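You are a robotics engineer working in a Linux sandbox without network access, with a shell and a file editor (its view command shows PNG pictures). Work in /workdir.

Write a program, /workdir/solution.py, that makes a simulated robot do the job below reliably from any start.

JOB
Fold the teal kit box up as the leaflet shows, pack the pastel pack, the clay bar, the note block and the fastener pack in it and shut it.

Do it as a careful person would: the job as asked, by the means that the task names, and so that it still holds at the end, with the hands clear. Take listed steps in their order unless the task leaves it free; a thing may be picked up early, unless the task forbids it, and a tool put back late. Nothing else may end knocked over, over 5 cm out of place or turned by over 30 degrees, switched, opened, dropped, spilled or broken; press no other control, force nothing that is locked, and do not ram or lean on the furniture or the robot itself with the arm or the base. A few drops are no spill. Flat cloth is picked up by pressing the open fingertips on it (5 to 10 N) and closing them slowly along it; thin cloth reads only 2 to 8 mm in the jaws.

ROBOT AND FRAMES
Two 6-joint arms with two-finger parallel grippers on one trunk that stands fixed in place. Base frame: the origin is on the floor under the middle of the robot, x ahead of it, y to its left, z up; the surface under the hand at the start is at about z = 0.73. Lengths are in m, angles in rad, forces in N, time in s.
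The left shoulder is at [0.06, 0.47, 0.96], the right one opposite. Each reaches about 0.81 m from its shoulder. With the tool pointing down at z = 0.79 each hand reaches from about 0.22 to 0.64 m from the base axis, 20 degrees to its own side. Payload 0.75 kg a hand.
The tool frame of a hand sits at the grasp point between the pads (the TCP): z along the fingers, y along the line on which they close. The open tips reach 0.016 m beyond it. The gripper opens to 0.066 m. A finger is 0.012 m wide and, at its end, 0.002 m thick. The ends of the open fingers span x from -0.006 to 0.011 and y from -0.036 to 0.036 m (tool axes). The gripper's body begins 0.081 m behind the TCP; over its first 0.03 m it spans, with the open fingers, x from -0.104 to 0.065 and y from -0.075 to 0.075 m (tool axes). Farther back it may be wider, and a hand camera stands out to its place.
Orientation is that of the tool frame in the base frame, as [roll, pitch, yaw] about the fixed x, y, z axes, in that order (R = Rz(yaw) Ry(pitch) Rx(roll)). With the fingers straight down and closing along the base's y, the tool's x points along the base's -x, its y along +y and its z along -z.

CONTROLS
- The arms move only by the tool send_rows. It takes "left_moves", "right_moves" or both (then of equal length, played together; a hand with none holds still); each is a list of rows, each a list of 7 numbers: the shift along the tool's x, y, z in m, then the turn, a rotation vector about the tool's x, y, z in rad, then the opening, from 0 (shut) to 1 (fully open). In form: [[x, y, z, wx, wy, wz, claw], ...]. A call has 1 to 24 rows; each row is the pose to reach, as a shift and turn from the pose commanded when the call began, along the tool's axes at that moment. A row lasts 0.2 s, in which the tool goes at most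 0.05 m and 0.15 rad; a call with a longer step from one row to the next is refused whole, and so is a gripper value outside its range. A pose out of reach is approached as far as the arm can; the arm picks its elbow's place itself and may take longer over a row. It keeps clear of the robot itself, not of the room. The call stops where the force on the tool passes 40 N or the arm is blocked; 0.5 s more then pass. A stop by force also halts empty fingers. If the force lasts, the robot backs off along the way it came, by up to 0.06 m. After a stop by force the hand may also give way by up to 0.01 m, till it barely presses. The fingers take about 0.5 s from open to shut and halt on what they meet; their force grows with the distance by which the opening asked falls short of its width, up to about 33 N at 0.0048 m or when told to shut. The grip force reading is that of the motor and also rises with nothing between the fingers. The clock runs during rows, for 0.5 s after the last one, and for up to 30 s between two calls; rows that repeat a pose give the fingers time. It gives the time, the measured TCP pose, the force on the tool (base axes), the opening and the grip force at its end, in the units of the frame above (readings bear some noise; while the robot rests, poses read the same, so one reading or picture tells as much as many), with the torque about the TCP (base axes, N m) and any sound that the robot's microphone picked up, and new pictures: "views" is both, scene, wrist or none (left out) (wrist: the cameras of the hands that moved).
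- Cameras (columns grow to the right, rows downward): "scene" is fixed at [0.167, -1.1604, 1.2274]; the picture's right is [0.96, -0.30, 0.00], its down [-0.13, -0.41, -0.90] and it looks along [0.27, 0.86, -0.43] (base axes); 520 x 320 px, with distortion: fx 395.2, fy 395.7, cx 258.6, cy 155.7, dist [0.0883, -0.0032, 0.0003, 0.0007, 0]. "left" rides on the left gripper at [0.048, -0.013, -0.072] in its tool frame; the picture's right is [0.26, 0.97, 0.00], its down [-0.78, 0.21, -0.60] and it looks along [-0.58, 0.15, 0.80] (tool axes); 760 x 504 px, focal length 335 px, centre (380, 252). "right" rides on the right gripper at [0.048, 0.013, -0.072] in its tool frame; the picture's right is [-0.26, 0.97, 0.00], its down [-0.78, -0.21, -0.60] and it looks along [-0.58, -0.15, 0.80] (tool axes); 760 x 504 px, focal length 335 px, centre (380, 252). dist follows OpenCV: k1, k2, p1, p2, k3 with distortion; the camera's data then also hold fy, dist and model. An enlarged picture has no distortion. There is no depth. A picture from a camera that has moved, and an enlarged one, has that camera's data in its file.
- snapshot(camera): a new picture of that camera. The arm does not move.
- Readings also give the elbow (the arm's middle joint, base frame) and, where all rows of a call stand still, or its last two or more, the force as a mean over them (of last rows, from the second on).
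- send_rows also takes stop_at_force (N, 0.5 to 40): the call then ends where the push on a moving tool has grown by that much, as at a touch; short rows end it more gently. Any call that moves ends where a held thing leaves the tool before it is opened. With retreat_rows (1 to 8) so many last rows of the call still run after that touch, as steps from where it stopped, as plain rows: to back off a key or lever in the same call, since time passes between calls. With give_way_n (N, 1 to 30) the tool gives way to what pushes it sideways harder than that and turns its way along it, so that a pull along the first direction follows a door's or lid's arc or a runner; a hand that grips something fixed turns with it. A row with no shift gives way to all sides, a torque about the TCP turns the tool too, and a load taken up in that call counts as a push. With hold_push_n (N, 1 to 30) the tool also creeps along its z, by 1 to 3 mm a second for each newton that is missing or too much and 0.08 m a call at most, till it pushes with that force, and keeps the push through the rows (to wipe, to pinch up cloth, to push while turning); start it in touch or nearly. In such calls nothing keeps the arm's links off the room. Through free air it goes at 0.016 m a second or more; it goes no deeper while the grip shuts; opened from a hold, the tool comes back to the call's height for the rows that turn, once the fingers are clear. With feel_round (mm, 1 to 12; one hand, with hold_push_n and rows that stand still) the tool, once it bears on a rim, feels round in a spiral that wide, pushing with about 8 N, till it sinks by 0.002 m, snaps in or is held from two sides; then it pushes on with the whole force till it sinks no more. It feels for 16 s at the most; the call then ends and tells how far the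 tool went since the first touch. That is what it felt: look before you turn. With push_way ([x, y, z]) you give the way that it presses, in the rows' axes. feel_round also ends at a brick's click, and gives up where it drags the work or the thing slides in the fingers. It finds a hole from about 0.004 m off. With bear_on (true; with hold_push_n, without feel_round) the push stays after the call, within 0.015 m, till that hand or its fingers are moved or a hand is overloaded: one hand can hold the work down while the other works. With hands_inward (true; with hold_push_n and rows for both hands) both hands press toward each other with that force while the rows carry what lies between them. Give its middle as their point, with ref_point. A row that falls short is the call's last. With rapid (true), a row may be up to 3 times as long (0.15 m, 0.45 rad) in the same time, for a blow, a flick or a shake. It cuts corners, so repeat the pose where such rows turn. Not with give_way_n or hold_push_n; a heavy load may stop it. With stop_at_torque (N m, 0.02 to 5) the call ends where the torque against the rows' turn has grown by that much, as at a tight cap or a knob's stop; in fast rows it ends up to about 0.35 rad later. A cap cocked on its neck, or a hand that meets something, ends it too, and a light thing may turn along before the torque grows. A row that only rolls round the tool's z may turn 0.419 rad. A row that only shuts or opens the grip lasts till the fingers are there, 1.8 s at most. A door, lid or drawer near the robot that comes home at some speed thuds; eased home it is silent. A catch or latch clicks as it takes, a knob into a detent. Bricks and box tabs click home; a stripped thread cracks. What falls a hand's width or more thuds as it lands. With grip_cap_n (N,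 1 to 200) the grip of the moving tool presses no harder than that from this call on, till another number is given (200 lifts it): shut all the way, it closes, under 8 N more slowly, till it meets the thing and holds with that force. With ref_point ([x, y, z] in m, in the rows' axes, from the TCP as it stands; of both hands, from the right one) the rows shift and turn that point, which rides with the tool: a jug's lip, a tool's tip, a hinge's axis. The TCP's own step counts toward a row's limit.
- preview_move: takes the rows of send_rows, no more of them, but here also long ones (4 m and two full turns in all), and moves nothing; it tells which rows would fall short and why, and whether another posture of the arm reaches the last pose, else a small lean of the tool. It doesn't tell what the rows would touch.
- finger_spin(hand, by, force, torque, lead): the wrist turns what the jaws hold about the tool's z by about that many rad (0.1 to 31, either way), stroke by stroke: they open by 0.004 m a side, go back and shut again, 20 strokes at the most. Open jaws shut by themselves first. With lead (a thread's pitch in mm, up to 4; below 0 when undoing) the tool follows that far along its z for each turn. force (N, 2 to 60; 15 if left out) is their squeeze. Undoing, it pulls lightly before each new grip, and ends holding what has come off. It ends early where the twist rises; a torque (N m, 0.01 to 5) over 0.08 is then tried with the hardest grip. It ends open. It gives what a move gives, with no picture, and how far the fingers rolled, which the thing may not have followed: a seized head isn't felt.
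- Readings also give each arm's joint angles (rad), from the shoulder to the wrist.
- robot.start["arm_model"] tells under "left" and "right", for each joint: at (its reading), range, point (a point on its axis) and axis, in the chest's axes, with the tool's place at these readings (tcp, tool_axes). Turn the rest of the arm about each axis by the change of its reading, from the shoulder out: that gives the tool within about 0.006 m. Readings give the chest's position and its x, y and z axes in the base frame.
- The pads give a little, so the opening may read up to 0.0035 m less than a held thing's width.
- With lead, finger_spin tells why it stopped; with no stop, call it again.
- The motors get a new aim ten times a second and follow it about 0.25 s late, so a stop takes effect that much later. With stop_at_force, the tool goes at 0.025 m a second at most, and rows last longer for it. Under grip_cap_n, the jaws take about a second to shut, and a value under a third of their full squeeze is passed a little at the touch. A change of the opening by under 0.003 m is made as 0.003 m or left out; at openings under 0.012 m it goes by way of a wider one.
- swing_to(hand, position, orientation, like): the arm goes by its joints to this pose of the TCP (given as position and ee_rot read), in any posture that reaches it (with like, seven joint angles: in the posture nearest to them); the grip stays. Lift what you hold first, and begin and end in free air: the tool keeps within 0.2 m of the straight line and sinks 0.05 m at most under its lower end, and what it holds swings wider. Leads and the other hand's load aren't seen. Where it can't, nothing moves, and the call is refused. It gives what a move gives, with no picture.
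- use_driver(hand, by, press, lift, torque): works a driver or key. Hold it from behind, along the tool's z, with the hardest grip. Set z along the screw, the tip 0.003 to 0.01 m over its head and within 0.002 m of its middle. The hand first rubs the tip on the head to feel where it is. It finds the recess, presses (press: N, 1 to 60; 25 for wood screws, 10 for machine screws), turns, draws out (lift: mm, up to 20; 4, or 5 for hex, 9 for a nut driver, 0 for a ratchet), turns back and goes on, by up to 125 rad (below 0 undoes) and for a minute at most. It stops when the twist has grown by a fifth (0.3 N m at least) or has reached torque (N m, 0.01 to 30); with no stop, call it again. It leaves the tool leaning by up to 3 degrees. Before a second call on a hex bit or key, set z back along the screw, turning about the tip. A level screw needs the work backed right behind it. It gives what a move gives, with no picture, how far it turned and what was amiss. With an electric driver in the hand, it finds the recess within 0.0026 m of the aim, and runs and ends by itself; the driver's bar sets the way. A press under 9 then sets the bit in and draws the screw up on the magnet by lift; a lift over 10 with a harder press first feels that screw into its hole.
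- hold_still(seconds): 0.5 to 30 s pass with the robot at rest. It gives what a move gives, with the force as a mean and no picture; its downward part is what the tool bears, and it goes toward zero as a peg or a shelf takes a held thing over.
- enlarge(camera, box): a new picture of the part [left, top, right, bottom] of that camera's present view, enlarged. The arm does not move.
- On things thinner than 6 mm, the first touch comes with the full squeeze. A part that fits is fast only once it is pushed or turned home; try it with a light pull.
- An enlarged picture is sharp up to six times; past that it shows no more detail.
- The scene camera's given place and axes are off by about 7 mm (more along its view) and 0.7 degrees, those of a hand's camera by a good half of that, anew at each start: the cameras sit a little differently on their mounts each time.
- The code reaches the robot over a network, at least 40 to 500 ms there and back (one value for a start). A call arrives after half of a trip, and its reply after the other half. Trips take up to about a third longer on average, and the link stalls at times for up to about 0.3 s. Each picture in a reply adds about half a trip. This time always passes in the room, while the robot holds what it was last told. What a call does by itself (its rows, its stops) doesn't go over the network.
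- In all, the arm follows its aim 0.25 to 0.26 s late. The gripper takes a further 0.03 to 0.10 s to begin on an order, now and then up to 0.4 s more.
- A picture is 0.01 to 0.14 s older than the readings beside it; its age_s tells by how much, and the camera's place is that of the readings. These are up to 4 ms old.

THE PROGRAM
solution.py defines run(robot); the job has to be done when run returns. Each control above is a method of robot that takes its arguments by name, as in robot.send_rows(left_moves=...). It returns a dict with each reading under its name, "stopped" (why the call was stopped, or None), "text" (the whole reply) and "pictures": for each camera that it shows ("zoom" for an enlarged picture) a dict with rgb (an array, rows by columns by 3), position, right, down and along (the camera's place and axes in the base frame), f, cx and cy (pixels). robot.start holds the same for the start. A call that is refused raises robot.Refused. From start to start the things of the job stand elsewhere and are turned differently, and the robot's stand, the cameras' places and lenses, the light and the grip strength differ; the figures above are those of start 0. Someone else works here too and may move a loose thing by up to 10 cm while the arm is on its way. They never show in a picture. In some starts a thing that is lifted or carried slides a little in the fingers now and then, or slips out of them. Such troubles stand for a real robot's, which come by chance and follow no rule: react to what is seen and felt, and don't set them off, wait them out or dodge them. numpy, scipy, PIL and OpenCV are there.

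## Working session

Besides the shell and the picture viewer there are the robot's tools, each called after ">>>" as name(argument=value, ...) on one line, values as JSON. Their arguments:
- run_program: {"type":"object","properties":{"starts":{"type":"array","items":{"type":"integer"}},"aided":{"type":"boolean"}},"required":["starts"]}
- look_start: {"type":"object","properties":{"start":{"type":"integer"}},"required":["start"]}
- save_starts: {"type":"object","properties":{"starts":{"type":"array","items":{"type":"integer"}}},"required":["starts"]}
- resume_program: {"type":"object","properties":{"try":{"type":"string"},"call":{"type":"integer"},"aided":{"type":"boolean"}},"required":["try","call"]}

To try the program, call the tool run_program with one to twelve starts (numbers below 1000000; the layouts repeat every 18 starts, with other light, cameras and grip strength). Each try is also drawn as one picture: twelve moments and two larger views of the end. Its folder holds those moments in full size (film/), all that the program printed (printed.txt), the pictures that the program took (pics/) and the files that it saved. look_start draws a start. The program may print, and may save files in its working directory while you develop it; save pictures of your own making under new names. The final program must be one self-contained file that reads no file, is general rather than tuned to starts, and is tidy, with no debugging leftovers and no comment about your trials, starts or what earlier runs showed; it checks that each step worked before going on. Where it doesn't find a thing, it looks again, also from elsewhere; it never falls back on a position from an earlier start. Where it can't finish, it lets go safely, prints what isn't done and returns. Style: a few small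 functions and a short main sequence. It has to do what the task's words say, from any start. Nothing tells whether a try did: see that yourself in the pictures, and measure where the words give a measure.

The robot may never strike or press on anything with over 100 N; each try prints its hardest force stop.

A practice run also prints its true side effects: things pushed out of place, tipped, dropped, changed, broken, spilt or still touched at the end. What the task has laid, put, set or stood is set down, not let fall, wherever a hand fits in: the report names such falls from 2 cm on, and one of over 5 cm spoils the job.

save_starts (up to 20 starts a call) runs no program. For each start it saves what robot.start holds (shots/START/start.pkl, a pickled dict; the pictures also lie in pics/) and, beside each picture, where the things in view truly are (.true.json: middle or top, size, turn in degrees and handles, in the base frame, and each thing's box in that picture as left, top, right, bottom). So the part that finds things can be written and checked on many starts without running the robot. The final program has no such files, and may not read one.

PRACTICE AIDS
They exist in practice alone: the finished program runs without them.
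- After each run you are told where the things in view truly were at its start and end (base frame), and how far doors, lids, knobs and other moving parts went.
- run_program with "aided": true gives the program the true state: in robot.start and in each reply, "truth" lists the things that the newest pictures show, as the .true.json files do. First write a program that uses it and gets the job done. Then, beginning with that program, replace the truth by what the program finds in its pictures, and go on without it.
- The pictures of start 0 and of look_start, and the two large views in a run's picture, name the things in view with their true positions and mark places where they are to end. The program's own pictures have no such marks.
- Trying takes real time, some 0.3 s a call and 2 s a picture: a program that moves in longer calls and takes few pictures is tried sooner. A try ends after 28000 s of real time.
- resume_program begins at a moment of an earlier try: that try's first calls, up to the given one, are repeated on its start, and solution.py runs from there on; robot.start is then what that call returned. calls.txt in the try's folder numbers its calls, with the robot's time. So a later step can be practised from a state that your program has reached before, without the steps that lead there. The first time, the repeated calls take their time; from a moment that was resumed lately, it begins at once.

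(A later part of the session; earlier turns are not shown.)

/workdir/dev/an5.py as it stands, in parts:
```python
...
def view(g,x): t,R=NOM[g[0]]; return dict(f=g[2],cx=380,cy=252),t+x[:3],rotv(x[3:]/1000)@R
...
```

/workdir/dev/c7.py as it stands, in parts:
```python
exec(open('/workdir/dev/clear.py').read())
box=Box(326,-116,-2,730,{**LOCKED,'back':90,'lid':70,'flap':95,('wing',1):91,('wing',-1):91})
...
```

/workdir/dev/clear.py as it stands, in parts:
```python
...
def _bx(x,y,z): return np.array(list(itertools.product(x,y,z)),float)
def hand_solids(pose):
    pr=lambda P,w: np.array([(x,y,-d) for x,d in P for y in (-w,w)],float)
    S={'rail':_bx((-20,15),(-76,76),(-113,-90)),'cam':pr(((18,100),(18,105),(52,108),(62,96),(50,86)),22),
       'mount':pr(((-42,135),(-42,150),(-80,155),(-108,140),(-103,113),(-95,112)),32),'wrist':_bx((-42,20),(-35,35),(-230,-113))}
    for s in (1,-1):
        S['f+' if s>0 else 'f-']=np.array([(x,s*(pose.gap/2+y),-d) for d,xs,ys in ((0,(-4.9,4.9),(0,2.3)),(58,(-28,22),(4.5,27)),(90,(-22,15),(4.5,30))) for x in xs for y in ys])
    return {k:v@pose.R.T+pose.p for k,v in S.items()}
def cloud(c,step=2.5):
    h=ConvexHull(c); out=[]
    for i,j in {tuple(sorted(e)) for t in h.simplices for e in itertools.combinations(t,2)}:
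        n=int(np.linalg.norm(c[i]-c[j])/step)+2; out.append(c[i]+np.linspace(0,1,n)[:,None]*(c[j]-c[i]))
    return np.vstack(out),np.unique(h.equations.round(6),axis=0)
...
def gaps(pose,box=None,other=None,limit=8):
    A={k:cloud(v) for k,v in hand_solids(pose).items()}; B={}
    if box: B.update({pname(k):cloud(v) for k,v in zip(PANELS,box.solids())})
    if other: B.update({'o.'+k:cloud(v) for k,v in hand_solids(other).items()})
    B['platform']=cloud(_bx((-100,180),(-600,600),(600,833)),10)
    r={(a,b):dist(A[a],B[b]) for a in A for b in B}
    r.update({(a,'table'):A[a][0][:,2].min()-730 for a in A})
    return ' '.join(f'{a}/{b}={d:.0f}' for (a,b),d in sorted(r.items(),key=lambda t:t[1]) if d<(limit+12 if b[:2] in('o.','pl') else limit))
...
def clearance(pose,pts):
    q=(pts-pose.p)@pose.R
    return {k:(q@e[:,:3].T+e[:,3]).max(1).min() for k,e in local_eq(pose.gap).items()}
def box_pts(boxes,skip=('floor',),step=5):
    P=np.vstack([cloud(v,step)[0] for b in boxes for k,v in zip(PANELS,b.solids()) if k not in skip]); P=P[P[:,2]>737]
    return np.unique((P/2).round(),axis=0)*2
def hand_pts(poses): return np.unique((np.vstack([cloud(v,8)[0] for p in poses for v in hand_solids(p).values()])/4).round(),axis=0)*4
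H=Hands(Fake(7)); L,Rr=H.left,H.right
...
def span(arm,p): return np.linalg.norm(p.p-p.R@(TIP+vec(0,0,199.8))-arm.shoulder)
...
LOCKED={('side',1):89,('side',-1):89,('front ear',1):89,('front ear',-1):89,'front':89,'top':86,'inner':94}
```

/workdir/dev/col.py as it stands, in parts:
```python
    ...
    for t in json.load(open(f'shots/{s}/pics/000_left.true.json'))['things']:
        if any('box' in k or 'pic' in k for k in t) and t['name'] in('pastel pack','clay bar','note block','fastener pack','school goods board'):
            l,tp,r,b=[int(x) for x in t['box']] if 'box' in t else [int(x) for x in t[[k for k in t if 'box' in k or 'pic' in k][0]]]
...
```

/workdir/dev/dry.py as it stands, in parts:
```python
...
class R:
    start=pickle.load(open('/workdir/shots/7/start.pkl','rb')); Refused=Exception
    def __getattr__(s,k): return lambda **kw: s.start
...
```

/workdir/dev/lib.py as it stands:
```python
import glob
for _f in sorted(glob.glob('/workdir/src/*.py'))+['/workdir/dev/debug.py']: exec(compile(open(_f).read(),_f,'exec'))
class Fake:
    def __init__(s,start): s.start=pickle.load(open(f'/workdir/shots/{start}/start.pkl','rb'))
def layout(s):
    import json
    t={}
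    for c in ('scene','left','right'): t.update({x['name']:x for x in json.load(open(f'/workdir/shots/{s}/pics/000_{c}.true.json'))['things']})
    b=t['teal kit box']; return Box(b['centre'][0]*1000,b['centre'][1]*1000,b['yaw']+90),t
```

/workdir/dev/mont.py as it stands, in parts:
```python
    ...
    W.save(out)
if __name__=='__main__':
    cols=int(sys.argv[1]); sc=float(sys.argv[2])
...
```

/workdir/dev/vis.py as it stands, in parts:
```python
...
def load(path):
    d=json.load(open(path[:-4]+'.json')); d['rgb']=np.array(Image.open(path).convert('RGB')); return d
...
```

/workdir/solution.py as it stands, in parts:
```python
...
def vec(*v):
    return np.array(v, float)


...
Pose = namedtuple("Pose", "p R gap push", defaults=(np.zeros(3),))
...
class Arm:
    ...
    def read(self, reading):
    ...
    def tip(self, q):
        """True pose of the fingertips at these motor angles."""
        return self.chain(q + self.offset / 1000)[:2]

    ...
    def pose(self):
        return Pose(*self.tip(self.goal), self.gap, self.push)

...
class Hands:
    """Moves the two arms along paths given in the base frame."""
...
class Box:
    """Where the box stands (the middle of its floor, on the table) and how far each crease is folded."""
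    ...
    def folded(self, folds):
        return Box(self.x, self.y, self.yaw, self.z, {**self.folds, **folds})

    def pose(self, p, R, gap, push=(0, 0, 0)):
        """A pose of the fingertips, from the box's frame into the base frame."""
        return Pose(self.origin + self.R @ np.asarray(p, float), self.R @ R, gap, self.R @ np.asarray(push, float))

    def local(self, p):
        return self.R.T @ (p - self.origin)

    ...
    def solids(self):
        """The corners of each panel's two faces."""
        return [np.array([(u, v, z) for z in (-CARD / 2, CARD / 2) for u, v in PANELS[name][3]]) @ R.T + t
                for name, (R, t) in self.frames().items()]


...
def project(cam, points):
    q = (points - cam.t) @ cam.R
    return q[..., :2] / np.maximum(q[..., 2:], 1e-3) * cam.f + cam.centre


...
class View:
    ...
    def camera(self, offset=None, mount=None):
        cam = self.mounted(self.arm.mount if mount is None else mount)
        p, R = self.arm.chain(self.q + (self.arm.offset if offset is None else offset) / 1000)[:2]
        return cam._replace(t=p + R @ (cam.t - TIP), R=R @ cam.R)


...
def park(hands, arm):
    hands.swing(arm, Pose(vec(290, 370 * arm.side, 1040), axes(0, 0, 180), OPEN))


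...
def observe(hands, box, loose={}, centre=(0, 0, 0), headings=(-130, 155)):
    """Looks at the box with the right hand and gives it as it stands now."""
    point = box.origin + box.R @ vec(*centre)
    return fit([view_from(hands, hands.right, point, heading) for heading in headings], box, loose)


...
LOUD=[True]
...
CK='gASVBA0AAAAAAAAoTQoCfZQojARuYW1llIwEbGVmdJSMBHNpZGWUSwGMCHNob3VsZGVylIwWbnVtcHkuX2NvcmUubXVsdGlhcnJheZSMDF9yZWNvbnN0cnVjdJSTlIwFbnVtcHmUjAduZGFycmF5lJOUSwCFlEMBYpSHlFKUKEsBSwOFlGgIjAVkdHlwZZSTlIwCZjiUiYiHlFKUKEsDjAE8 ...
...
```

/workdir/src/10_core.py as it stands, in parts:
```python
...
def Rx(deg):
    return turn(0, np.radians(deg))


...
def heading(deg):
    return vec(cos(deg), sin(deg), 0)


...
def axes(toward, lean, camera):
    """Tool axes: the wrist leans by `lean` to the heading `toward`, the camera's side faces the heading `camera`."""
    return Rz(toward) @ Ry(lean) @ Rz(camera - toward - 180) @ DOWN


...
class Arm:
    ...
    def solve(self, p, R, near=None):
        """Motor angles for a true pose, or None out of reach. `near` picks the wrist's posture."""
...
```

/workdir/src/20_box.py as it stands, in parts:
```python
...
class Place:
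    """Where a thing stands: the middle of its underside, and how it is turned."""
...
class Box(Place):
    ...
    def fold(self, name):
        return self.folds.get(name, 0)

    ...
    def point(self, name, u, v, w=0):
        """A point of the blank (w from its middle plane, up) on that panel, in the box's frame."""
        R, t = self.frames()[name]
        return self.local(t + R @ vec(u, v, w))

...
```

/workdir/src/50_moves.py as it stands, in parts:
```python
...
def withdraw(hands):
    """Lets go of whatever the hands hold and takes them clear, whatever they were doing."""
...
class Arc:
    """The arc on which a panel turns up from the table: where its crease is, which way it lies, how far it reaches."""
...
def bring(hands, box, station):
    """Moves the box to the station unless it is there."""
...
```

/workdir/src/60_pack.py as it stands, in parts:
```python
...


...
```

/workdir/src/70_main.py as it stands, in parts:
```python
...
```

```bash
        if -5 < box.x - station.x < 14 and -16 < box.y - y < 5 and abs(box.yaw) < 5:
            return box
        box = observe(hands, slide(hands, box, station.x + 4, y - 2), {})
    raise Failed("the box does not go where there is room to work on it")
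E
rm src/50_fold.py
cat > src/55_fold.py <<'E'


# ---------------------------------------------------------------- sides and ears

def fold_side(hands, box, s):
    """Prises the left (s = 1) or the right (s = -1) side off the table or, if it stands off, folds it past square."""
    pusher, holder = (hands.left, hands.right)[::s]
    hold_down(hands, holder, box, *(((10, 0), (-90, 25, 180)) if s > 0 else ((10, 35), (100, 40, 190))), (0, 0, -16))
    arc, rest = Arc(box, (-15, 81.5 * s), 90 * s, 43.1, 200), box.fold(("side", s))
    if rest < 4:
        back = [arc.turn_up(hands, pusher, 0, 42, (9, 9), 56)(38, 16)]
    else:
        pose = arc.turn_up(hands, pusher, rest, 145, (14, 37), 36)
        hands.settle(pusher, 2)
        take_a_set(hands)
        back = [pose(a, 1) for a in (125, 110, 95, 80)] + [pose(70, 8)]
    hands.line(pusher, *back, raised(back[-1], 70), speed=12)
    let_go(hands, holder)
    return box


def fold_ear(hands, box, end, s):
    """Twists a front (end = -1) or back (end = 1) ear well past square, so that it stays turned in."""
    name = ("front ear" if end < 0 else "back ear", s)

    def grip(angle, gap=0):
        return on_panel(box.folded({name: angle}), name, (end * 102, s * 106), (0.17 * end, -s), (end * s, 0), gap)

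    hold_down(hands, hands.left, box, *EAR_HOLDS[end], (0, 0, -11))
    pinch(hands, hands.right, grip(box.fold(name), 26))
    REP(hands, box, 'pinched')
    hands.line(hands.right, *map(grip, np.linspace(box.fold(name), 149, 12)))
    REP(hands, box, 'twisted', 'scene')
    take_a_set(hands)
    hands.line(hands.right, *map(grip, np.linspace(149, 90, 6)))
    release(hands, hands.right, 22)
    let_go(hands, hands.left)
    return box.folded({name: 88})


EAR_HOLDS = {-1: ((170, 93), (115, 38, 205)), 1: ((200, 95), (95, 43, 180))}


# ---------------------------------------------------------------- the front wall

def crease_front(hands, box):
    """Pins the front wall and tips the box's body up over it, so that the wall stands off the table afterwards."""
    hold_down(hands, hands.left, box, (-82, -15), (130, 33, 175), (0, 0, -16))
    grip = on_panel(box, ("side", -1), (35, -104), (-0.36, 1), (-1, 0), 24)
    pinch(hands, hands.right, grip)
    arc = [tipped(box, grip._replace(gap=0), -66.5, -a) for a in np.linspace(0, 54, 7)]
    hands.line(hands.right, *arc, speed=12)
    REP(hands, box, 'tipped', 'scene')
    take_a_set(hands)
    hands.line(hands.right, *arc[:3:-1], speed=12)
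    let_go(hands, hands.left)
    hands.line(hands.right, *arc[3::-1], speed=12)
    release(hands, hands.right, grip.gap)
    return box.folded({"front": 30})


def on_inner_wall(box, folds, radius, lean, gap, push=(0, 0, 0), clear=0):
    """The far fingertip on the inner wall's outer face, `radius` from its crease; folds: front, top and inner."""
    point = box.folded(dict(zip(("front", "top", "inner"), folds))).point("inner", -116.3 - radius, -42, -CARD / 2 - clear)
    return by_finger(box, point, 0, -lean, gap, push, 16)


def raise_front(hands, box):
    """Bends the front wall upright and lets it back, so that a fingertip can get behind it."""
    reach, rest = chord(box, "inner", (-157, 0), (-66.5, 0), 180)
    pose = Arc(box, (-66.5, -42), 180, reach, 260, tilt=16).turn_up(hands, hands.right, rest, 98, (2, 15), OPEN)
    back = [pose(85, 1), pose(70, 1), pose(55, 1), pose(45, 6)]
    hands.line(hands.right, *back, raised(back[-1], 50), speed=12)


def roll_front(hands, box):
    """Rolls the top and the inner wall over the ears with one fingertip, and squeezes both walls together."""
    arm, start = hands.right, on_inner_wall(box, (47, 0, 0), 33, 14, 2, clear=20)
    hands.swing(arm, raised(start, 50))
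    hands.line(arm, start)
    hands.settle(arm)
    hands.line(arm, on_inner_wall(box, (47, 0, 0), 33, 14, 2, clear=6), speed=5)
    hands.insist(arm, on_inner_wall(box, (70, 3, 3), 34, 18, 20, (2, 0, 0), 2), speed=6)
    for folds, gap, push in (((89, 10, 10), 50, (3, 0, -1)), ((89, 30, 13), 60, (3, 0, -4)), ((88, 50, 13), 60, (1, 0, -6)),
                             ((87, 67, 13), 60, (0, 0, -7)), ((87, 84, 13), 60, (-1, 0, -7)), ((88, 96, 17), 60, (-2, 0, -7))):
        hands.insist(arm, on_inner_wall(box, folds, 34, 18, gap, push), speed=6)
        REP(hands, box, str(folds), 'right')
    for inner, lean, radius in ((30, 12, 37), (44, 5, 41), (56, -3, 43)):
        far = box.local(on_inner_wall(box, (90, 96, inner), radius, 0, 0).p)
        pose = on_inner_wall(box, (90, 96, inner), radius, lean, (far[0] + 68) / cos(lean) + 3, (0, 0, -9))
        hands.insist(arm, pose, speed=5)
    hands.insist(arm, box.pose((-62, -42, 7), box.R.T @ pose.R, 0), speed=3)
    hands.stay(arm, 0, 4)
    REP(hands, box, 'squeezed', 'right')


def lock_front(hands, box):
    """Raises the front wall, rolls it over the ears and presses its tabs into the floor's slots."""
    clicks = hands.clicks
    hold_down(hands, hands.left, box, (38, 12), (100, 32, 10), (-2, 0, -21))
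    raise_front(hands, box)
    roll_front(hands, box)
    let_go(hands, hands.left)
    top = box.pose((-59, 25, 51), axes(90, 35, 90), 1.5)
    hands.swing(hands.left, raised(backed(top, 30), 30))
    hands.line(hands.left, raised(top, 6))
    hands.settle(hands.left)
    hands.line(hands.left, top._replace(push=vec(0, 0, -10)), speed=3)
    for cap in (12, 7):
        hands.stay(hands.right, 0, 6, grip_cap_n=cap)
    for force in (18, 26):
        hands.line(hands.left, top._replace(push=vec(0, 0, -force)), speed=3)
        hands.stay(hands.left)
        REP(hands, box, f'press {force} clicks {hands.clicks - clicks}', 'left')
    hands.stay(hands.right, 30, 3, grip_cap_n=200)
    hands.line(hands.left, raised(top, 4), raised(backed(top, 30), 30))
    release(hands, hands.right, 30)
    if hands.clicks == clicks:
        raise Failed("the tabs did not click into their slots")
    return box.folded({"front": 89, "top": 85, "inner": 94})


# ---------------------------------------------------------------- back wall, wings and flap

def crease_back(hands, box):
    """Tips the box's body backward by its front wall, so that the back wall and the lid stand off the table afterwards."""
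    grip = box.pose((-63, -42, 26), axes(0, 0, -90), 32)
    pinch(hands, hands.right, grip)
    arc = [tipped(box, grip._replace(gap=0, push=vec(0, 0, -2)), 66.5, a) for a in np.linspace(0, 54, 7)]
    hands.line(hands.right, *arc, speed=12)
    REP(hands, box, 'tipped', 'scene')
    take_a_set(hands)
    hands.line(hands.right, *arc[::-1], speed=12)
    release(hands, hands.right, grip.gap)
    return box.folded({"back": 22})


def wing_grip(box, s, back, lid, angle, gap=0):
    """The grip on a wing's far corner. The hand tilts outward as the wing turns, to keep the inner finger off the lid."""
    tilt = np.interp(angle, (40, 135), (0, 40))
    return on_panel(box.folded({"back": back, "lid": lid, ("wing", s): angle}), ("wing", s), (203, 103 * s),
                    (-cos(tilt), -s * sin(tilt)), (0, s), gap)


def raise_back(hands, box):
    """Folds the back wall up by the right wing, and bends the lid's crease so far that the lid stays up."""
    arm = hands.right
    hold_down(hands, hands.left, box, (-15, 12), (100, 32, 90), (0, 0, -20))
    reach, rest = chord(box, ("wing", -1), (218.7, -95), (66.5, 0), 0)
    Arc(box, (66.5, -95), 0, reach, 200).turn_up(hands, arm, rest, 100, (8, 4), 40)
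    hands.line(arm, wing_grip(box, -1, 91, 6, 0, 12), speed=6)
    hands.stay(arm, 0, 4)
    REP(hands, box, 'pinched', 'scene')
    take_a_set(hands)
    hands.line(arm, *[wing_grip(box, -1, back, lid, 0) for back, lid in ((88, 20), (70, 42), (50, 62), (55, 34))], speed=8)
    release(hands, arm, 30)
    let_go(hands, hands.left)
    return box.folded({"back": 47, "lid": 26})


def hold_front(hands, box):
    """The left hand's grip on the front wall, which leaves the room over the box to the right hand."""
    pinch(hands, hands.left, box.pose((-63, 40, 31), axes(90, 42, -90), 26))
    if not 6 < hands.left.width < 12:
        raise Failed("the front wall is not in the jaws")
    hands.line(hands.left, hands.left.pose._replace(push=vec(0, 0, -8)))


def fold_wing(hands, box, s):
    """Pulls the lid upright by a wing and twists the wing well past square."""
    def grip(angle, gap=0):
        f = np.interp(angle, (30, 110), (0, 1))
        return wing_grip(box, s, 58 - 6 * f, 36 - 10 * f, angle, gap)

    arm, rest = hands.right, box.fold(("wing", s))
    hold_front(hands, box)
    corner = wing_grip(box, s, box.fold("back"), box.fold("lid"), rest).p
    pinch(hands, arm, Pose(corner, Rx(12 * (s > 0)) @ grip(rest).R, 40), grip(rest, 10))
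    REP(hands, box, 'pinched', 'scene')
    hands.line(arm, *map(grip, np.linspace(rest, 163, 13)))
    REP(hands, box, 'twisted', 'scene')
    take_a_set(hands)
    hands.line(arm, *map(grip, np.linspace(163, 100, 6)))
    release(hands, arm, 20)
    release(hands, hands.left, 18)
    return box.folded({("wing", s): 92})


def fold_flap(hands, box):
    """Twists the flap past square while the lid goes back, out of the way of the goods."""
    def grip(back, lid, flap, gap=0):
        return on_panel(box.folded({"back": back, "lid": lid, "flap": flap}), "flap", (247, -10), (-1, 0), (0, -1), gap)

    arm, rest = hands.right, box.fold("flap")
    hold_front(hands, box)
    upright = grip(58, 36, rest, 10)
    pinch(hands, arm, Pose(grip(box.fold("back"), box.fold("lid"), rest).p, upright.R, 44), upright)
    REP(hands, box, 'pinched', 'scene')
    hands.line(arm, *[grip(58 - 50 * f, 36 - 36 * f, rest + f * (130 - rest)) for f in np.linspace(0, 1, 13)])
    REP(hands, box, 'twisted', 'scene')
    hands.line(arm, grip(8, 0, 118), grip(8, 0, 105))
    release(hands, arm, 24)
    release(hands, hands.left, 18)
    return box.folded({"back": 11, "lid": 20, "flap": 66})


# ---------------------------------------------------------------- shutting

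def on_lid(box, back, lid, along, lean, gap=OPEN, push=(0, 0, 0)):
    """The far fingertip on the lid's outer face, `along` from its hinge."""
    point = box.folded({"back": back, "lid": lid}).point("lid", 109.6 + along, -15, -CARD / 2)
    return by_finger(box, point, 0, lean, gap, push, 10)


def on_flap(box, lid, flap, lean, gap, push):
    """The near fingertip on the flap's outer face."""
    point = box.folded({"back": 89, "lid": lid, "flap": flap}).point("flap", 252.3, -15, -CARD / 2)
    return by_finger(box, point, 180, -lean, gap, push, 10)


def lower_lid(hands, box):
    """Brings the lid over until the flap hangs above the front wall, and keeps it there under one fingertip."""
    arm = hands.right
    reach, rest = chord(box, "lid", (232.3, 0), (66.5, 0), 0)
    if rest < 95:
        hold_front(hands, box)
        Arc(box, (66.5, -15), 0, reach - 2, 200, tilt=20).turn_up(hands, arm, rest, max(85, rest + 22), (2, 2), OPEN)
        hands.line(arm, on_lid(box, 75, 32, 104, 5), on_lid(box, 85, 40, 108, 5, push=(-1, 0, -1)),
                   on_lid(box, 90, 49, 106, 5, push=(-1, 0, -1)), speed=8)
        REP(hands, box, 'half', 'scene')
        release(hands, hands.left, 14)
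    else:
        touch(hands, arm, on_lid(box, box.fold("back"), box.fold("lid"), 104, 5))
    hands.line(arm, on_lid(box, 89, 58, 106, 3, push=(0, 0, -1)), speed=5)


def shut(hands, box):
    """Tucks the flap in behind the front wall, with the left hand as a stop behind the box, and presses the lid level."""
    lower_lid(hands, box)
    stop = box.pose((82, 25, 33), axes(90, 40, -90), 1.5)
    over = shifted(raised(backed(stop, 50), 50), box.R @ vec(15, 0, 0))
    hands.line(hands.left, raised(hands.left.pose, 30)) if hands.left.pose.p[2] < box.z + 150 else None
    hands.swing(hands.left, over)
    hands.line(hands.left, shifted(stop, box.R @ vec(8, 0, 0)))
    hands.settle(hands.left)
    hands.line(hands.left, stop, speed=3)
    REP(hands, box, 'stop', 'scene')
    poses = [on_flap(box, lid, flap, lean, gap, (force, 0, -1)) for lid, flap, lean, gap, force in
             ((58, 66, 0, 34, 0), (63, 88, -5, 40, 1), (69, 108, -9, 44, 3), (75, 110, -10, 48, 3), (79, 105, -10, 52, 2))]
    poses += [on_lid(box, 90, lid, 72, lean, gap, (0, 0, -4)) for lid, lean, gap in ((80, -3, 62), (84, 4, OPEN), (87, 8, OPEN))]
    for pose in poses:
        hands.play({hands.left: [(hands.left.goal, 1.5, pose.push * (-1, -1, 0))],
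                    hands.right: hands.straight(hands.right, [pose], 5)})
        REP(hands, box, 'tuck', 'scene')
    hands.line(hands.left, shifted(stop, box.R @ vec(12, 0, 0)), over)
    take_a_set(hands)
    let_go(hands, hands.right)
    return box.folded({"back": 88, "lid": 92, "flap": 88})
E
cat > src/60_pack.py <<'E'


# ---------------------------------------------------------------- packing

GRIP_HEIGHT, GRIP_FORCE = 7, 5


def good_grip(place, good, arm, lean, gap):
    return place.pose((0, good.grip, GRIP_HEIGHT), axes(90 * arm.side, lean, -90 * arm.side), gap)


def slot_of(box, good):
    x, y, z = box.origin + box.R @ vec(*good.slot, CARD)
    return Place(x, y, box.yaw, z)


def choose_hand(hands, good, places):
    """The hand and its least lean with which it reaches the good at all these places."""
    options = [(lean, hands.left) for lean in range(16, 46, 2)] + [(lean, hands.right) for lean in range(12, 30, 2)]
    for lean, arm in sorted(options, key=lambda option: option[0] - 6 * option[1].side):
        if all(arm.reaches(good_grip(place, good, arm, lean, OPEN)) for place in places):
            return arm, lean
    raise Failed(f"the {good.name} is out of reach")


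def pick(hands, box, good, place):
    """Takes the good gently and lifts it over the box's walls; gives the hand and its lean."""
    arm, lean = choose_hand(hands, good, (place, slot_of(box, good)))
    park(hands, hands.right if arm is hands.left else hands.left)
    gap = min(OPEN, good.size[0] + 22)
    hands.swing(arm, raised(good_grip(place, good, arm, lean, OPEN), 110))
    for _ in range(4):
        hands.line(arm, raised(good_grip(place, good, arm, lean, OPEN), 55))
        hands.settle(arm)
        before, place = place, spot(View(hands, arm), good, box)
        if place is None:
            raise Failed(f"the {good.name} is no longer there")
        if np.linalg.norm(place.origin - before.origin) < 15:
            break
    grip = good_grip(place, good, arm, lean, gap)
    hands.line(arm, raised(grip, 22), grip, speed=10)
    hands.settle(arm, 2)
    hands.stay(arm, 0, 8, grip_cap_n=GRIP_FORCE)
    REP(hands, box, 'gripped')
    if abs(arm.width + 1 - good.size[0]) > 5:
        raise Failed(f"the {good.name} is not in the jaws")
    hands.line(arm, raised(arm.pose, box.z + 68 - arm.pose.p[2]), speed=12)
    return arm, lean


def put(hands, box, good, arm, lean):
    """Carries the good to its place in the box and sets it down."""
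    slot = slot_of(box, good)
    grip = good_grip(slot, good, arm, lean, 0)
    hands.line(arm, raised(grip, 58), speed=14)
    hands.settle(arm)
    if arm.width < good.size[0] - 7:
        raise Failed(f"the {good.name} has slipped out")
    held = spot(View(hands, arm), good, box, arm.tip(arm.q)[0][2] - GRIP_HEIGHT)
    if held:
        grip = shifted(grip, box.R @ vec(0, np.clip(slot.local(arm.pose.p - arm.tip(arm.q)[0] + held.origin)[1], -15, 15) * -1, 0))
    hands.line(arm, raised(grip, 25), speed=10)
    hands.line(arm, raised(grip, -1), speed=4)
    REP(hands, box, 'set', 'scene')
    hands.stay(arm, arm.width + 5, 4, grip_cap_n=200)
    hands.line(arm, raised(arm.pose, 20), speed=5)
    hands.line(arm, raised(arm.pose, 70))


def is_packed(hands, box, good):
    place = spot(view_at(hands, hands.right, looking_at(box.origin, axes(-90, 12, 90), 260)), good, box)
    return place is not None and np.linalg.norm(place.origin - slot_of(box, good).origin) < 15


def pack(hands, box, good):
    put(hands, box, good, *pick(hands, box, good, find_good(hands, good, box)))
    return box
E
cat > src/70_main.py <<'E'


# ---------------------------------------------------------------- the job

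# What is to be done, where and how; the creases that it may turn (name: range); and how to tell that it is done.
Step = namedtuple("Step", "words station action loose is_done")
SIDES, FRONT, BACK = Station(333, -140, 26), Station(373, -120, 10), Station(328, -100, 10)
HANDED = {1: "left", -1: "right"}
LID = {"back": (0, 90), "lid": (-12, 96)}


def folded_to(*least):
    return lambda hands, box: all(box.fold(name) > angle for name, angle in least)


def ear_steps(end, word, station):
    return [Step(f"turn in the {HANDED[s]} {word}", station, partial(fold_ear, end=end, s=s), {(word, s): (-24, 96)},
                 folded_to(((word, s), 60))) for s in (1, -1)]


STEPS = [
    *[Step(f"fold up the {HANDED[s]} side", SIDES, partial(fold_side, s=s),
           {("side", s): (0, 100), ("front ear", s): (-30, 0), ("back ear", s): (-30, 0)}, folded_to((("side", s), 76)))
      for s in (-1, 1)],
    *ear_steps(-1, "front ear", FRONT),
    Step("crease the front wall", FRONT, crease_front, {"front": (0, 90)}, folded_to(("front", 15))),
    Step("lock the front wall", FRONT, lock_front, {"front": (0, 90)}, folded_to(("front", 80), ("inner", 80))),
    *ear_steps(1, "back ear", BACK),
    Step("crease the back wall", BACK, crease_back, {"back": (0, 60), "lid": (-10, 20)}, folded_to(("back", 10))),
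    Step("raise the back wall", BACK, raise_back, LID, folded_to(("back", 35), ("lid", 10))),
    *[Step(f"fold the {HANDED[s]} wing", BACK, partial(fold_wing, s=s), {**LID, ("wing", s): (0, 110)},
           folded_to((("wing", s), 82))) for s in (-1, 1)],
    Step("fold the flap", BACK, fold_flap, {**LID, "flap": (0, 100)}, folded_to(("flap", 50))),
    *[Step(f"pack the {good.name}", BACK, partial(pack, good=good), {}, partial(is_packed, good=good)) for good in GOODS],
    Step("shut the lid", BACK, shut, LID, lambda hands, box: box.fold("back") + box.fold("lid") > 176),
]


def carry_out(hands, box, step):
    """Works at a step, and looks, until it is done; gives the box as it is then."""
    reason = "it does not stay so"
    for _ in range(5):
        try:
            box = bring(hands, box, step.station)
            park(hands, hands.right)
            box = step.action(hands, box)
        except (Failed, hands.robot.Refused) as error:
            reason = str(error)
            DEBUG("  FAILED", step.words, reason[:150])
            withdraw(hands)
        box = observe(hands, box, step.loose)
        REP(hands, box, step.words)
        if step.is_done(hands, box):
            return box
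    raise Failed(reason)


def begin(hands):
    """Finds the blank and calibrates on it; a blank that was moved meanwhile calls for another go."""
    for tries_left in (2, 1, 0):
        try:
            return observe(hands, survey(hands), {})
        except Failed:
            if not tries_left:
                raise


def run(robot):
    hands, todo = Hands(robot), list(STEPS)
    try:
        box = begin(hands)
        while todo:
            box = carry_out(hands, box, todo[0])
            todo.pop(0)
    except (Failed, robot.Refused) as error:
        withdraw(hands)
        print(f"Stopped: {error}. Not done: {'; '.join(step.words for step in todo)}.")
E
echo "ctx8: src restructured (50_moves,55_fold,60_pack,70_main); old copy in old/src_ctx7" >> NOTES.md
```

```text
(no output)
```

```bash
cd /workdir && cat > dev/debug.py <<'E'


# ---- development only
import pickle, base64, time, re, zlib
np.set_printoptions(precision=1,suppress=True,linewidth=200)
ECHO=[False]; OFFLINE=False
def DEBUG(*a):
    s=' '.join(str(round(float(x),1) if isinstance(x,(float,np.floating)) else x) for x in a)
    if ECHO[0]: print(s)
    if not OFFLINE: open('log.txt','a').write(s+'\n')
class Spy:
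    def __init__(s,robot,n=0):
        s._r=robot; s.start=robot.start; s.Refused=robot.Refused; s.n=n; s.truth={}; s.last=robot.start; s._note(robot.start)
    def _note(s,r):
        for t in r.get('truth') or []: s.truth[t['name'].replace('teal kit box ','')]=dict(t,n=s.n)
        for l in r['text'].split('\n'):
            if not re.match(r'(clock|left_|right_|chest|left joints|right joints|stops so far|every row|taken)',l) and l.strip() and 'times; it has' not in l: DEBUG('   !',s.n,re.sub('approached as far as the arm can|the arm would ','',l)[:130])
    def __getattr__(s,k):
        def f(**kw):
            r=getattr(s._r,k)(**kw); s.n+=1; s._note(r)
            if 'clock' in r: s.last=r
            return r
        return f
def short(n): return ''.join(w[0] for w in n.split()).upper() if n not in('lid','lid flap','front wall','back wall','wall top','inner wall') else n.split()[-1] if n in('lid flap','wall top') else n.split()[0]
SEEN={}; LOUD=[True]
def rep(H,box,tag,cam=None):
    S=H.robot
    if cam and LOUD[0]: S.snapshot(camera=cam)
    t=S.truth.get('teal kit box'); o=f"[{S.n}] {tag}: "
    o+=' '.join(f"{short(k)}={v['now']:.0f}"+('?' if v['n']<S.n-4 else '') for k,v in sorted(S.truth.items()) if 'now' in v and abs(v["now"]-SEEN.get(k,0))>1.5)
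    SEEN.update({k:v["now"] for k,v in S.truth.items() if "now" in v and abs(v["now"]-SEEN.get(k,0))>1.5})
    if t: o+=' box(%.0f %.0f %.0f y%.0f t%.0f)'%(*(np.array(t['centre'])*1000-box.origin),t['yaw']+90-box.yaw,t['tilt'])
    for a in (H.left,H.right):
        p=a.tip(a.q)[0]; e=box.R.T@(p-a.tip(a.goal)[0]); p=box.local(p)
        if p[2]<140: o+=' |%s %.0f %.0f %.0f e %.0f %.0f %.0f F %.0f %.0f %.0f w%.1f g%.0f'%(a.name[0],*p,*e,*(box.R.T@a.force),a.width,getattr(a,'grip',0))
    DEBUG(o)
def REP(H,box,tag,cam=None): rep(H,box,tag,cam)
def checkpoint(name,H,**st):
    r=H.robot
    open(f'ck_{name}.pkl','wb').write(zlib.compress(pickle.dumps((r.n,H.left.__dict__,H.right.__dict__,H.bare_table,{k:(v.__dict__ if isinstance(v,Box) else v) for k,v in st.items()}))))
    DEBUG('checkpoint',name,'at call',r.n)
def restore(robot):
    n,l,r,bare,st=pickle.loads(zlib.decompress(base64.b64decode(CK))); H=Hands(Spy(robot,n)); H.left.__dict__.update(l); H.right.__dict__.update(r); H.bare_table=bare
    b=Box(0,0,0); b.__dict__.update(st['box']); st['box']=b
    return H,st
def zoom(H,box,p=(0,0,20),half=110):
    if not hasattr(H,'_sc'): H._sc=H.robot.snapshot(camera='scene')['pictures']['scene']
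    c=H._sc
    q=((box.origin+box.R@vec(*p))/1000-c['position'])@np.array([c['right'],c['down'],c['along']]).T
    x,y=q[:2]/q[2]*c['f']+(c['cx'],c['cy']); w=half/1000/q[2]*c['f']
    H.robot.enlarge(camera='scene',box=[int(max(0,x-w*1.6)),int(max(0,y-w)),int(min(520,x+w*1.6)),int(min(320,y+w))])
FITS=[0,0]
def overlay(v,box):
    im=np.ascontiguousarray(v.rgb.astype(np.uint8)); cam=v.camera()
    for c in box.solids():
        if ((c-cam.t)@cam.R[:,2]).min()>5: cv2.polylines(im,[np.round((project(cam,(c[len(c)//2:]+c[:len(c)//2])/2)-.5)*8).astype(np.int32)],True,(255,60,60),1,cv2.LINE_AA,shift=3)
    return im
def pname(k): return k if isinstance(k,str) else short(('left ' if k[1]>0 else 'right ')+k[0].replace('wing','lid wing'))
def DEBUG_FIT(views,box,loose,found,r):
    FITS[0]+=1; n=FITS[0]
    DEBUG(f'  fit{n}: {found.x:.1f} {found.y:.1f} {found.yaw:.1f}',' '.join(f'{pname(k)}={a:.0f}' for k,a in found.folds.items() if k in loose or abs(a-box.fold(k))>2),f'n={(np.abs(r)<1).sum()}/{len(r)}')
    if OFFLINE: return
    cv2.imwrite(f'fit{n:02d}.jpg',np.hstack([overlay(v,found) for v in views])[...,::-1])
    pickle.dump(([(cv2.imencode('.jpg',v.rgb.round().astype(np.uint8),[1,97,cv2.IMWRITE_JPEG_SAMPLING_FACTOR,cv2.IMWRITE_JPEG_SAMPLING_FACTOR_444])[1],tuple(v.camera())) for v in views],box.__dict__,loose),open(f'fit{n:02d}.pkl','wb'))
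def DEBUG_MOVED(n):
    if n>3: DEBUG('  appeared',n)
def DEBUG_SPOT(view,good,hull,x,y,yaw,z,excess):
    FITS[1]+=1; DEBUG(f'  spot{FITS[1]}',view.arm.name,good.name,x,y,yaw,z,excess)
    if not OFFLINE: cv2.imwrite(f'spot{FITS[1]:02d}.jpg',cv2.polylines(view.rgb.astype(np.uint8),[hull],True,(255,0,0))[...,::-1])
def DEBUG_LOG(H,r): pass
E
cat > dev/full.py <<'E'
def run(robot):
    t0=time.time(); k=0
    if 'CK' in globals(): hands,st=restore(robot); box,k=st['box'],st['k']; ECHO[0]=True
    else: hands=Hands(Spy(robot))
    try:
        if 'CK' not in globals(): box=begin(hands); rep(hands,box,'begin'); checkpoint('0',hands,box=box,k=0)
        while k<globals().get('UPTO',len(STEPS)):
            DEBUG('==',k,STEPS[k].words); box=carry_out(hands,box,STEPS[k]); k+=1; checkpoint(str(k),hands,box=box,k=k)
        zoom(hands,box,(0,0,30),110)
    except (Failed,robot.Refused) as error:
        withdraw(hands); DEBUG('STOPPED',k,error); print('STOPPED',k,STEPS[k].words,str(error)[:100])
    print('steps',k,'failed tries',open('log.txt').read().count('FAILED'),'real s',round(time.time()-t0))
E
cat > build.sh <<'E'
#!/bin/bash
# usage: build.sh experiment.py [checkpoint.pkl|-] [UPTO]
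cd /workdir; cat src/*.py dev/debug.py > solution.py
if [ -n "$2" -a "$2" != "-" ]; then echo "CK='$(base64 -w0 $2)'" >> solution.py; fi
if [ -n "$3" ]; then echo "UPTO=$3" >> solution.py; fi
cat $1 >> solution.py; python3 -m py_compile solution.py
E
cat > dev/sweep.py <<'E'
"""Kinematic dry run of all steps over layouts, with clearances. usage: sweep.py layouts [steps]"""
import sys
exec(open('/workdir/dev/clear.py').read()); OFFLINE=True
def DEBUG(*a): pass
def REP(*a): pass
def check_unmoved(h): pass
def things(s):
    b,t=layout(s); G={g.name:Place(*(1000*vec(*t[g.name]['centre'][:2])),t[g.name]['yaw']+90,739) for g in GOODS}
    p=G['pastel pack']; c=p.origin-p.R@vec(45,45,9); return b,G,Place(c[0],c[1],p.yaw,730)
def solid(pl,sz): return _bx((-sz[0]/2,sz[0]/2),(-sz[1]/2,sz[1]/2),(0,sz[2]))@pl.R.T+pl.origin
ROWS=[]; NOTES=set()
def _play(self,paths,**o):
    n=max(map(len,paths.values()))
    for i in range(n):
        for arm,path in paths.items():
            q,g,p=path[min(i,len(path)-1)]
            if np.abs(q-arm.goal).max()>.5: NOTES.add(f'jump {arm.name} {arm.tip(q)[0].round()}')
            if abs(q[4])<.25 and arm.tip(q)[0][2]<800: NOTES.add(f'singular {arm.name}')
            if q[2]<.5: NOTES.add(f'stretched {arm.name}')
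            arm.goal=arm.q=q; arm.gap=g; arm.push=p; arm.width=max(g,WIDTH[0])
        if i%3==0 or i==n-1: ROWS.append((self.left.pose,self.right.pose,[a.name for a in paths]))
    self.clicks+=1
Hands.play=_play; WIDTH=[8.6]
class R:
    start=pickle.load(open('/workdir/shots/7/start.pkl','rb')); Refused=ZeroDivisionError
    def __getattr__(s,k): return lambda **kw: s.start
class View:
    def __init__(s,h,a): s.arm=a
def fit(views,box,loose): return box,100
def scene_masks(h): return None,np.zeros((9,9))
def table_colour(v): return np.ones(3)
_PT={}
def hp(pose):
    g=round(pose.gap/8)*8
    if g not in _PT: _PT[g]=np.vstack([cloud(v,14)[0] for v in hand_solids(Pose(np.zeros(3),np.eye(3),g)).values()])[::2]
    return _PT[g]@pose.R.T+pose.p
def one(s,only):
    global spot,clutter,find_blank,calibrate
    box,G,B=things(s); hands=Hands(R()); edge=solid(B,(170,190,9))[:,1].min(); ey=min(-265,box.y-145,edge+10-340)
    obst={'board':solid(B,(170,190,9)),**{g.name:solid(G[g.name],g.size) for g in GOODS}}
    eq={k:np.unique(ConvexHull(v).equations.round(6),axis=0) for k,v in obst.items()}
    P=cloud(obst['board'],3)[0]
    clutter=lambda h,b:(park(h,h.left),P)[1]; find_blank=lambda h:box; calibrate=lambda h,v,b:(NOTES.add(f'views {len(v)}') if len(v)<13 else 0,b)[1]
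    spot=lambda v,g,b,base=None: None if base else G[g.name]
    print(f'--- layout {s} edge {edge:.0f} easel {ey:.0f}')
    for k,step in [(-1,None)]+list(enumerate(STEPS)):
        ROWS.clear(); NOTES.clear(); WIDTH[0]=8.6
        try:
            if k<0: box=begin(hands)
            else:
                if 'pack' in step.words[:4]: g=step.action.keywords['good']; WIDTH[0]=g.size[0]; eq.pop(g.name); NOTES.add('%s %d'%((lambda a,l:(a.name,l))(*choose_hand(hands,g,(G[g.name],slot_of(box,g))))))
                b=bring(hands,box,step.station)
                if b is not box: NOTES.add(f'at {b.x:.0f},{b.y:.0f}')
                box=b; park(hands,hands.right)
                if k<2:
                    n=('side',(-1,1)[k]); step.action(hands,box); observe(hands,box,{}); park(hands,hands.right); step.action(hands,box.folded({n:20})); box=box.folded({n:88})
                else: box=step.action(hands,box)
                observe(hands,box,step.loose); step.is_done(hands,box)
        except Failed as e: NOTES.add('FAIL '+str(e)); break_=1
        if only and k not in only: continue
        m={}
        def note(n,d,p):
            if d<m.get(n,(999,))[0]: m[n]=(d,p.p)
        for l,r,mv in ROWS:
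            pts={'left':hp(l),'right':hp(r)}
            for a,p in (('left',l),('right',r)):
                if a not in mv: continue
                Q=pts[a]
                note(a[0]+'.plat',np.maximum(Q[:,0]-180,Q[:,2]-833).min()-18,p)
                note(a[0]+'.easel',np.max([Q[:,1]-ey,(390+.35*(Q[:,2]-730)-Q[:,0])*.94,Q[:,2]-1000],0).min()-8,p)
                if Q[:,2].min()<790:
                    for n,e in eq.items(): note(a[0]+'.'+n.split()[0],(Q@e[:,:3].T+e[:,3]).max(1).min()-4,p)
            if np.linalg.norm(l.p-r.p)<330: note('hands',cKDTree(pts['left']).query(pts['right'])[0].min()-25,r if 'right' in mv else l)
        o=' '.join(f'{n}={d:.0f}@{p.round().astype(int).tolist()}'.replace(' ','') for n,(d,p) in m.items() if d<0)
        if o or NOTES: print(k,step.words if step else 'begin',':',o,*sorted(NOTES)[:4])
if __name__=='__main__':
    for s in eval(sys.argv[1]): one(s,eval(sys.argv[2]) if len(sys.argv)>2 else None)
E
./build.sh dev/full.py && time python3 dev/sweep.py "[7,1,9,4]"
```

```text
--- layout 7 edge 45 easel -298
0 fold up the right side : r.easel=-6@[322,-249,735] at 337,-142
1 fold up the left side : hands=-19@[322,-55,764]
2 turn in the left front ear :  at 377,-122
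4 crease the front wall : r.easel=-11@[430,-230,887] l.plat=-0@[292,-134,758] hands=-9@[295,-137,740]
5 lock the front wall : r.plat=-12@[237,-164,777] hands=-18@[414,-106,758] jump right [ 323. -162.  752.] singular right
6 turn in the left back ear : hands=-13@[463,114,932] at 332,-102
8 crease the back wall : r.plat=-5@[269,-144,756]
10 fold the right wing : l.plat=-5@[269,-35,791]
11 fold the left wing : l.plat=-5@[269,-41,785] hands=-5@[287,52,917]
12 fold the flap : l.plat=-5@[269,-41,785]
13 pack the note block :  left 26
14 pack the pastel pack :  left 16
15 pack the fastener pack :  left 18
16 pack the clay bar :  left 16
17 shut the lid : l.plat=-5@[269,-35,791]
--- layout 1 edge -56 easel -402
0 fold up the right side :  at 337,-208
1 fold up the left side :  FAIL the left hand cannot reach [ 322. -105.  741.]
2 turn in the left front ear :  FAIL the left hand cannot reach [547. -99. 789.] at 377,-192
3 turn in the right front ear :  FAIL the left hand cannot reach [547. -99. 789.]
4 crease the front wall : l.plat=-4@[295,-207,789] FAIL the left hand cannot reach [ 295. -207.  742.]
5 lock the front wall :  FAIL the left hand cannot reach [ 415. -180.  844.]
6 turn in the left back ear :  FAIL the left hand cannot reach [532. -97. 844.] at 332,-192
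7 turn in the right back ear :  FAIL the left hand cannot reach [532. -97. 844.]
8 crease the back wall : r.plat=-5@[269,-234,756]
10 fold the right wing : l.plat=-5@[269,-152,761]
11 fold the left wing : l.plat=-5@[269,-152,761]
12 fold the flap : l.plat=-5@[269,-152,761]
13 pack the note block :  right 12
14 pack the pastel pack :  right 24
15 pack the fastener pack :  right 12
16 pack the clay bar :  right 12
17 shut the lid : l.plat=-5@[269,-152,761] hands=-0@[359,-143,857] FAIL the left hand cannot reach [ 422. -167.  763.]
--- layout 9 edge -17 easel -347
0 fold up the right side : r.easel=-1@[322,-276,735] at 337,-167
1 fold up the left side : hands=-19@[322,-80,764]
2 turn in the left front ear :  at 377,-122
4 crease the front wall : l.plat=-0@[292,-134,758] hands=-9@[295,-137,740]
5 lock the front wall : r.plat=-12@[237,-164,777] hands=-18@[414,-106,758] jump right [ 323. -162.  752.] singular right
6 turn in the left back ear :  FAIL the left hand cannot reach [532. -40. 742.] at 332,-135
7 turn in the right back ear :  FAIL the left hand cannot reach [532. -40. 742.]
8 crease the back wall : r.plat=-5@[269,-177,756]
10 fold the right wing : l.plat=-5@[269,-51,785] at 332,-112
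11 fold the left wing : l.plat=-5@[269,-51,785] hands=-2@[283,24,899]
12 fold the flap : l.plat=-5@[269,-51,785]
13 pack the note block :  right 12
14 pack the pastel pack :  left 18
15 pack the fastener pack :  left 22
16 pack the clay bar :  left 16
17 shut the lid : l.plat=-5@[269,-51,785]
--- layout 4 edge 33 easel -297
0 fold up the right side : r.easel=-6@[322,-249,735] at 337,-142
1 fold up the left side : hands=-19@[322,-55,764]
2 turn in the left front ear : l.note=-2@[547,-29,734] at 377,-122
3 turn in the right front ear : l.note=-2@[547,-29,734]
4 crease the front wall : r.easel=-11@[430,-230,887] l.plat=-0@[292,-134,758] hands=-9@[295,-137,740]
5 lock the front wall : r.plat=-12@[237,-164,777] hands=-18@[414,-106,758] jump right [ 323. -162.  752.] singular right
6 turn in the left back ear : hands=-13@[463,114,932] at 332,-102
8 crease the back wall : r.plat=-5@[269,-144,756]
10 fold the right wing : l.plat=-5@[269,-35,791]
11 fold the left wing : l.plat=-5@[269,-41,785] hands=-5@[287,52,917]
12 fold the flap : l.plat=-5@[269,-41,785]
13 pack the note block :  left 26
14 pack the pastel pack :  left 16
15 pack the fastener pack :  left 18
16 pack the clay bar :  left 16
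17 shut the lid : l.plat=-5@[269,-35,791]
real	0m4.610s
user	0m4.287s
sys	0m0.127s
```

```bash
cd /workdir && cat > dev/c8.py <<'E'
exec(open('/workdir/dev/clear.py').read())
def bf(box,point,toward,lean,gap,tilt,cam):
    R=Rx(tilt)@axes(toward,lean,cam); y=R[:,1]*np.sign(R[:,1]@heading(toward)); return box.pose(vec(*point)-y*gap/2,R,gap)
def oiw(box,f,r,lean,gap,v,tilt,cam):
    return bf(box,box.folded(dict(zip(("front","top","inner"),f))).point("inner",-116.3-r,v,-1.5),0,-lean,gap,tilt,cam)
for cam,v,tilt in ((-90,-42,16),(-90,-48,8),(-90,-52,4),(90,-42,8),(90,-42,0),(90,-35,0),(90,-48,4)):
  for Y in (-100,-150):
    box=Box(377,Y,0,730,{k:a for k,a in LOCKED.items() if not isinstance(k,str)})
    hold=box.pose((38,12,4),axes(100,32,10),1.5)
    P=[oiw(box,f,34,18,g,v,tilt,cam) for f,g in (((70,3,3),20),((89,30,13),60),((87,67,13),60),((88,96,17),60))]+[oiw(box,(90,96,30),37,12,45,v,tilt,cam),oiw(box,(90,96,56),43,-3,34,v,tilt,cam)]
    Q=[Rr.solve(p.p,p.R) for p in P]
    o=' '.join('--' if q is None else '%d/%d/%d'%tuple(np.degrees(q[3:])) for q in Q)
    d=min((cKDTree(hand_pts([hold])).query(hand_pts([p]))[0].min(),i) for i,p in enumerate(P))
    print(cam,v,tilt,Y,o,'|',round(d[0]),d[1],gaps(P[d[1]],None,hold,0)[:40],'|',[g for g in gaps(P[-1],box,None,8).split() if 'RS' in g][:1])
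E
python3 dev/c8.py
```

```text
-90 -42 16 -100 -27/18/0 -23/16/-8 -25/13/-8 -35/10/1 1/13/-38 27/30/-68 | 16 5  | ['f-/RS=6']
-90 -42 16 -150 -28/14/-4 -22/12/-14 -26/8/-12 -48/5/9 14/9/-56 31/28/-78 | 15 4  | ['f-/RS=6']
-90 -48 8 -100 -26/29/-3 -25/27/-8 -27/24/-8 -31/21/-3 -12/23/-25 12/36/-53 | 0 5 mount/o.mount=-1 mount/o.wrist=7 | ['f-/RS=7']
-90 -48 8 -150 -28/24/-5 -26/22/-11 -29/19/-9 -37/15/-1 -11/18/-30 14/32/-60 | 0 5 mount/o.mount=-1 mount/o.wrist=7 | ['f-/RS=7']
-90 -52 4 -100 -26/34/-4 -25/32/-8 -27/29/-8 -30/26/-4 -15/28/-22 7/40/-47 | 0 4 mount/o.mount=-4 | ['f-/RS=7']
-90 -52 4 -150 -28/29/-5 -27/27/-10 -30/24/-9 -36/20/-3 -16/23/-25 8/36/-53 | 0 5 mount/o.mount=-7 mount/o.wrist=5 | ['f-/RS=7']
90 -42 8 -100 -- -- -- -- -12/23/154 12/36/126 | 20 4  | ['f+/RS=8']
90 -42 8 -150 -- -- -- -- -11/18/149 14/32/119 | 20 4  | ['f+/RS=8']
90 -42 0 -100 -- -- -- -- -17/34/160 3/44/137 | 9 3 cam/o.mount=6 | []
90 -42 0 -150 -- -- -- -- -19/28/158 3/40/132 | 6 3 cam/o.mount=6 | []
90 -35 0 -100 -- -- -- -- -17/34/160 3/45/138 | 4 3 cam/o.mount=1 | []
90 -35 0 -150 -- -- -- -- -19/29/158 3/40/133 | 4 3 cam/o.mount=1 | []
90 -48 4 -100 -- -- -- -- -15/28/157 7/39/132 | 20 4  | ['f+/RS=6']
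90 -48 4 -150 -- -- -- -- -16/22/154 8/35/125 | 20 4  | ['f+/RS=6']
```

```bash
cd /workdir && cat > dev/c9.py <<'E'
exec(open('/workdir/dev/c8.py').read().split('for cam,v')[0])
import itertools
box=Box(377,-150,0,730,{k:a for k,a in LOCKED.items() if not isinstance(k,str)})
B=box_pts([box.folded(dict(zip(("front","top","inner"),f))) for f in ((98,0,0),(89,30,13),(88,50,13),(87,67,13),(87,84,13),(88,96,17))])
def right(v,tilt):
    P=[oiw(box,f,34,18,g,v,tilt,-90) for f,g in (((70,3,3),20),((89,30,13),60),((87,67,13),60),((88,96,17),60))]+[oiw(box,(90,96,30),37,12,45,v,tilt,-90),oiw(box,(90,96,56),43,-3,34,v,tilt,-90)]
    A=Arc(box,(-66.5,v),180,90,260,tilt=tilt); P+=[A.pose(98,15,15,66),A.pose(70,15,8,66)]
    return cKDTree(hand_pts(P))
T={k:right(*k) for k in ((-42,16),(-46,11),(-49,7))}
res=[]
for u,v,tw,ln,cam in itertools.product((38,44),(12,18),(85,100,115),(32,36,40),(-40,-25,-10,10)):
    p=box.pose((u,v,4),axes(tw,ln,cam),1.5); s=span(L,p)
    c=min(clearance(p,B).values())
    if s>596 or c<1: continue
    Q=hand_pts([p]); low=Q[Q[:,1]>box.y+100][:,2].min()-730
    res.append((T[-49,7].query(Q)[0].min(),T[-46,11].query(Q)[0].min(),T[-42,16].query(Q)[0].min(),c,low,s,u,v,tw,ln,cam))
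for r in sorted(res)[::-1][:12]: print(np.round(r).astype(int))
p=box.pose((38,12,4),axes(100,32,10),1.5); print(span(L,p),fmt(clearance(p,B),20))
E
python3 dev/c9.py
```

```text
[  4   9  20   1  42 593  38  18 100  32  10]
[  4   9  20   1  38 586  38  18 115  32  10]
598.3754333095033 mount=2 f-=5 rail=15 cam=17 wrist=17
```

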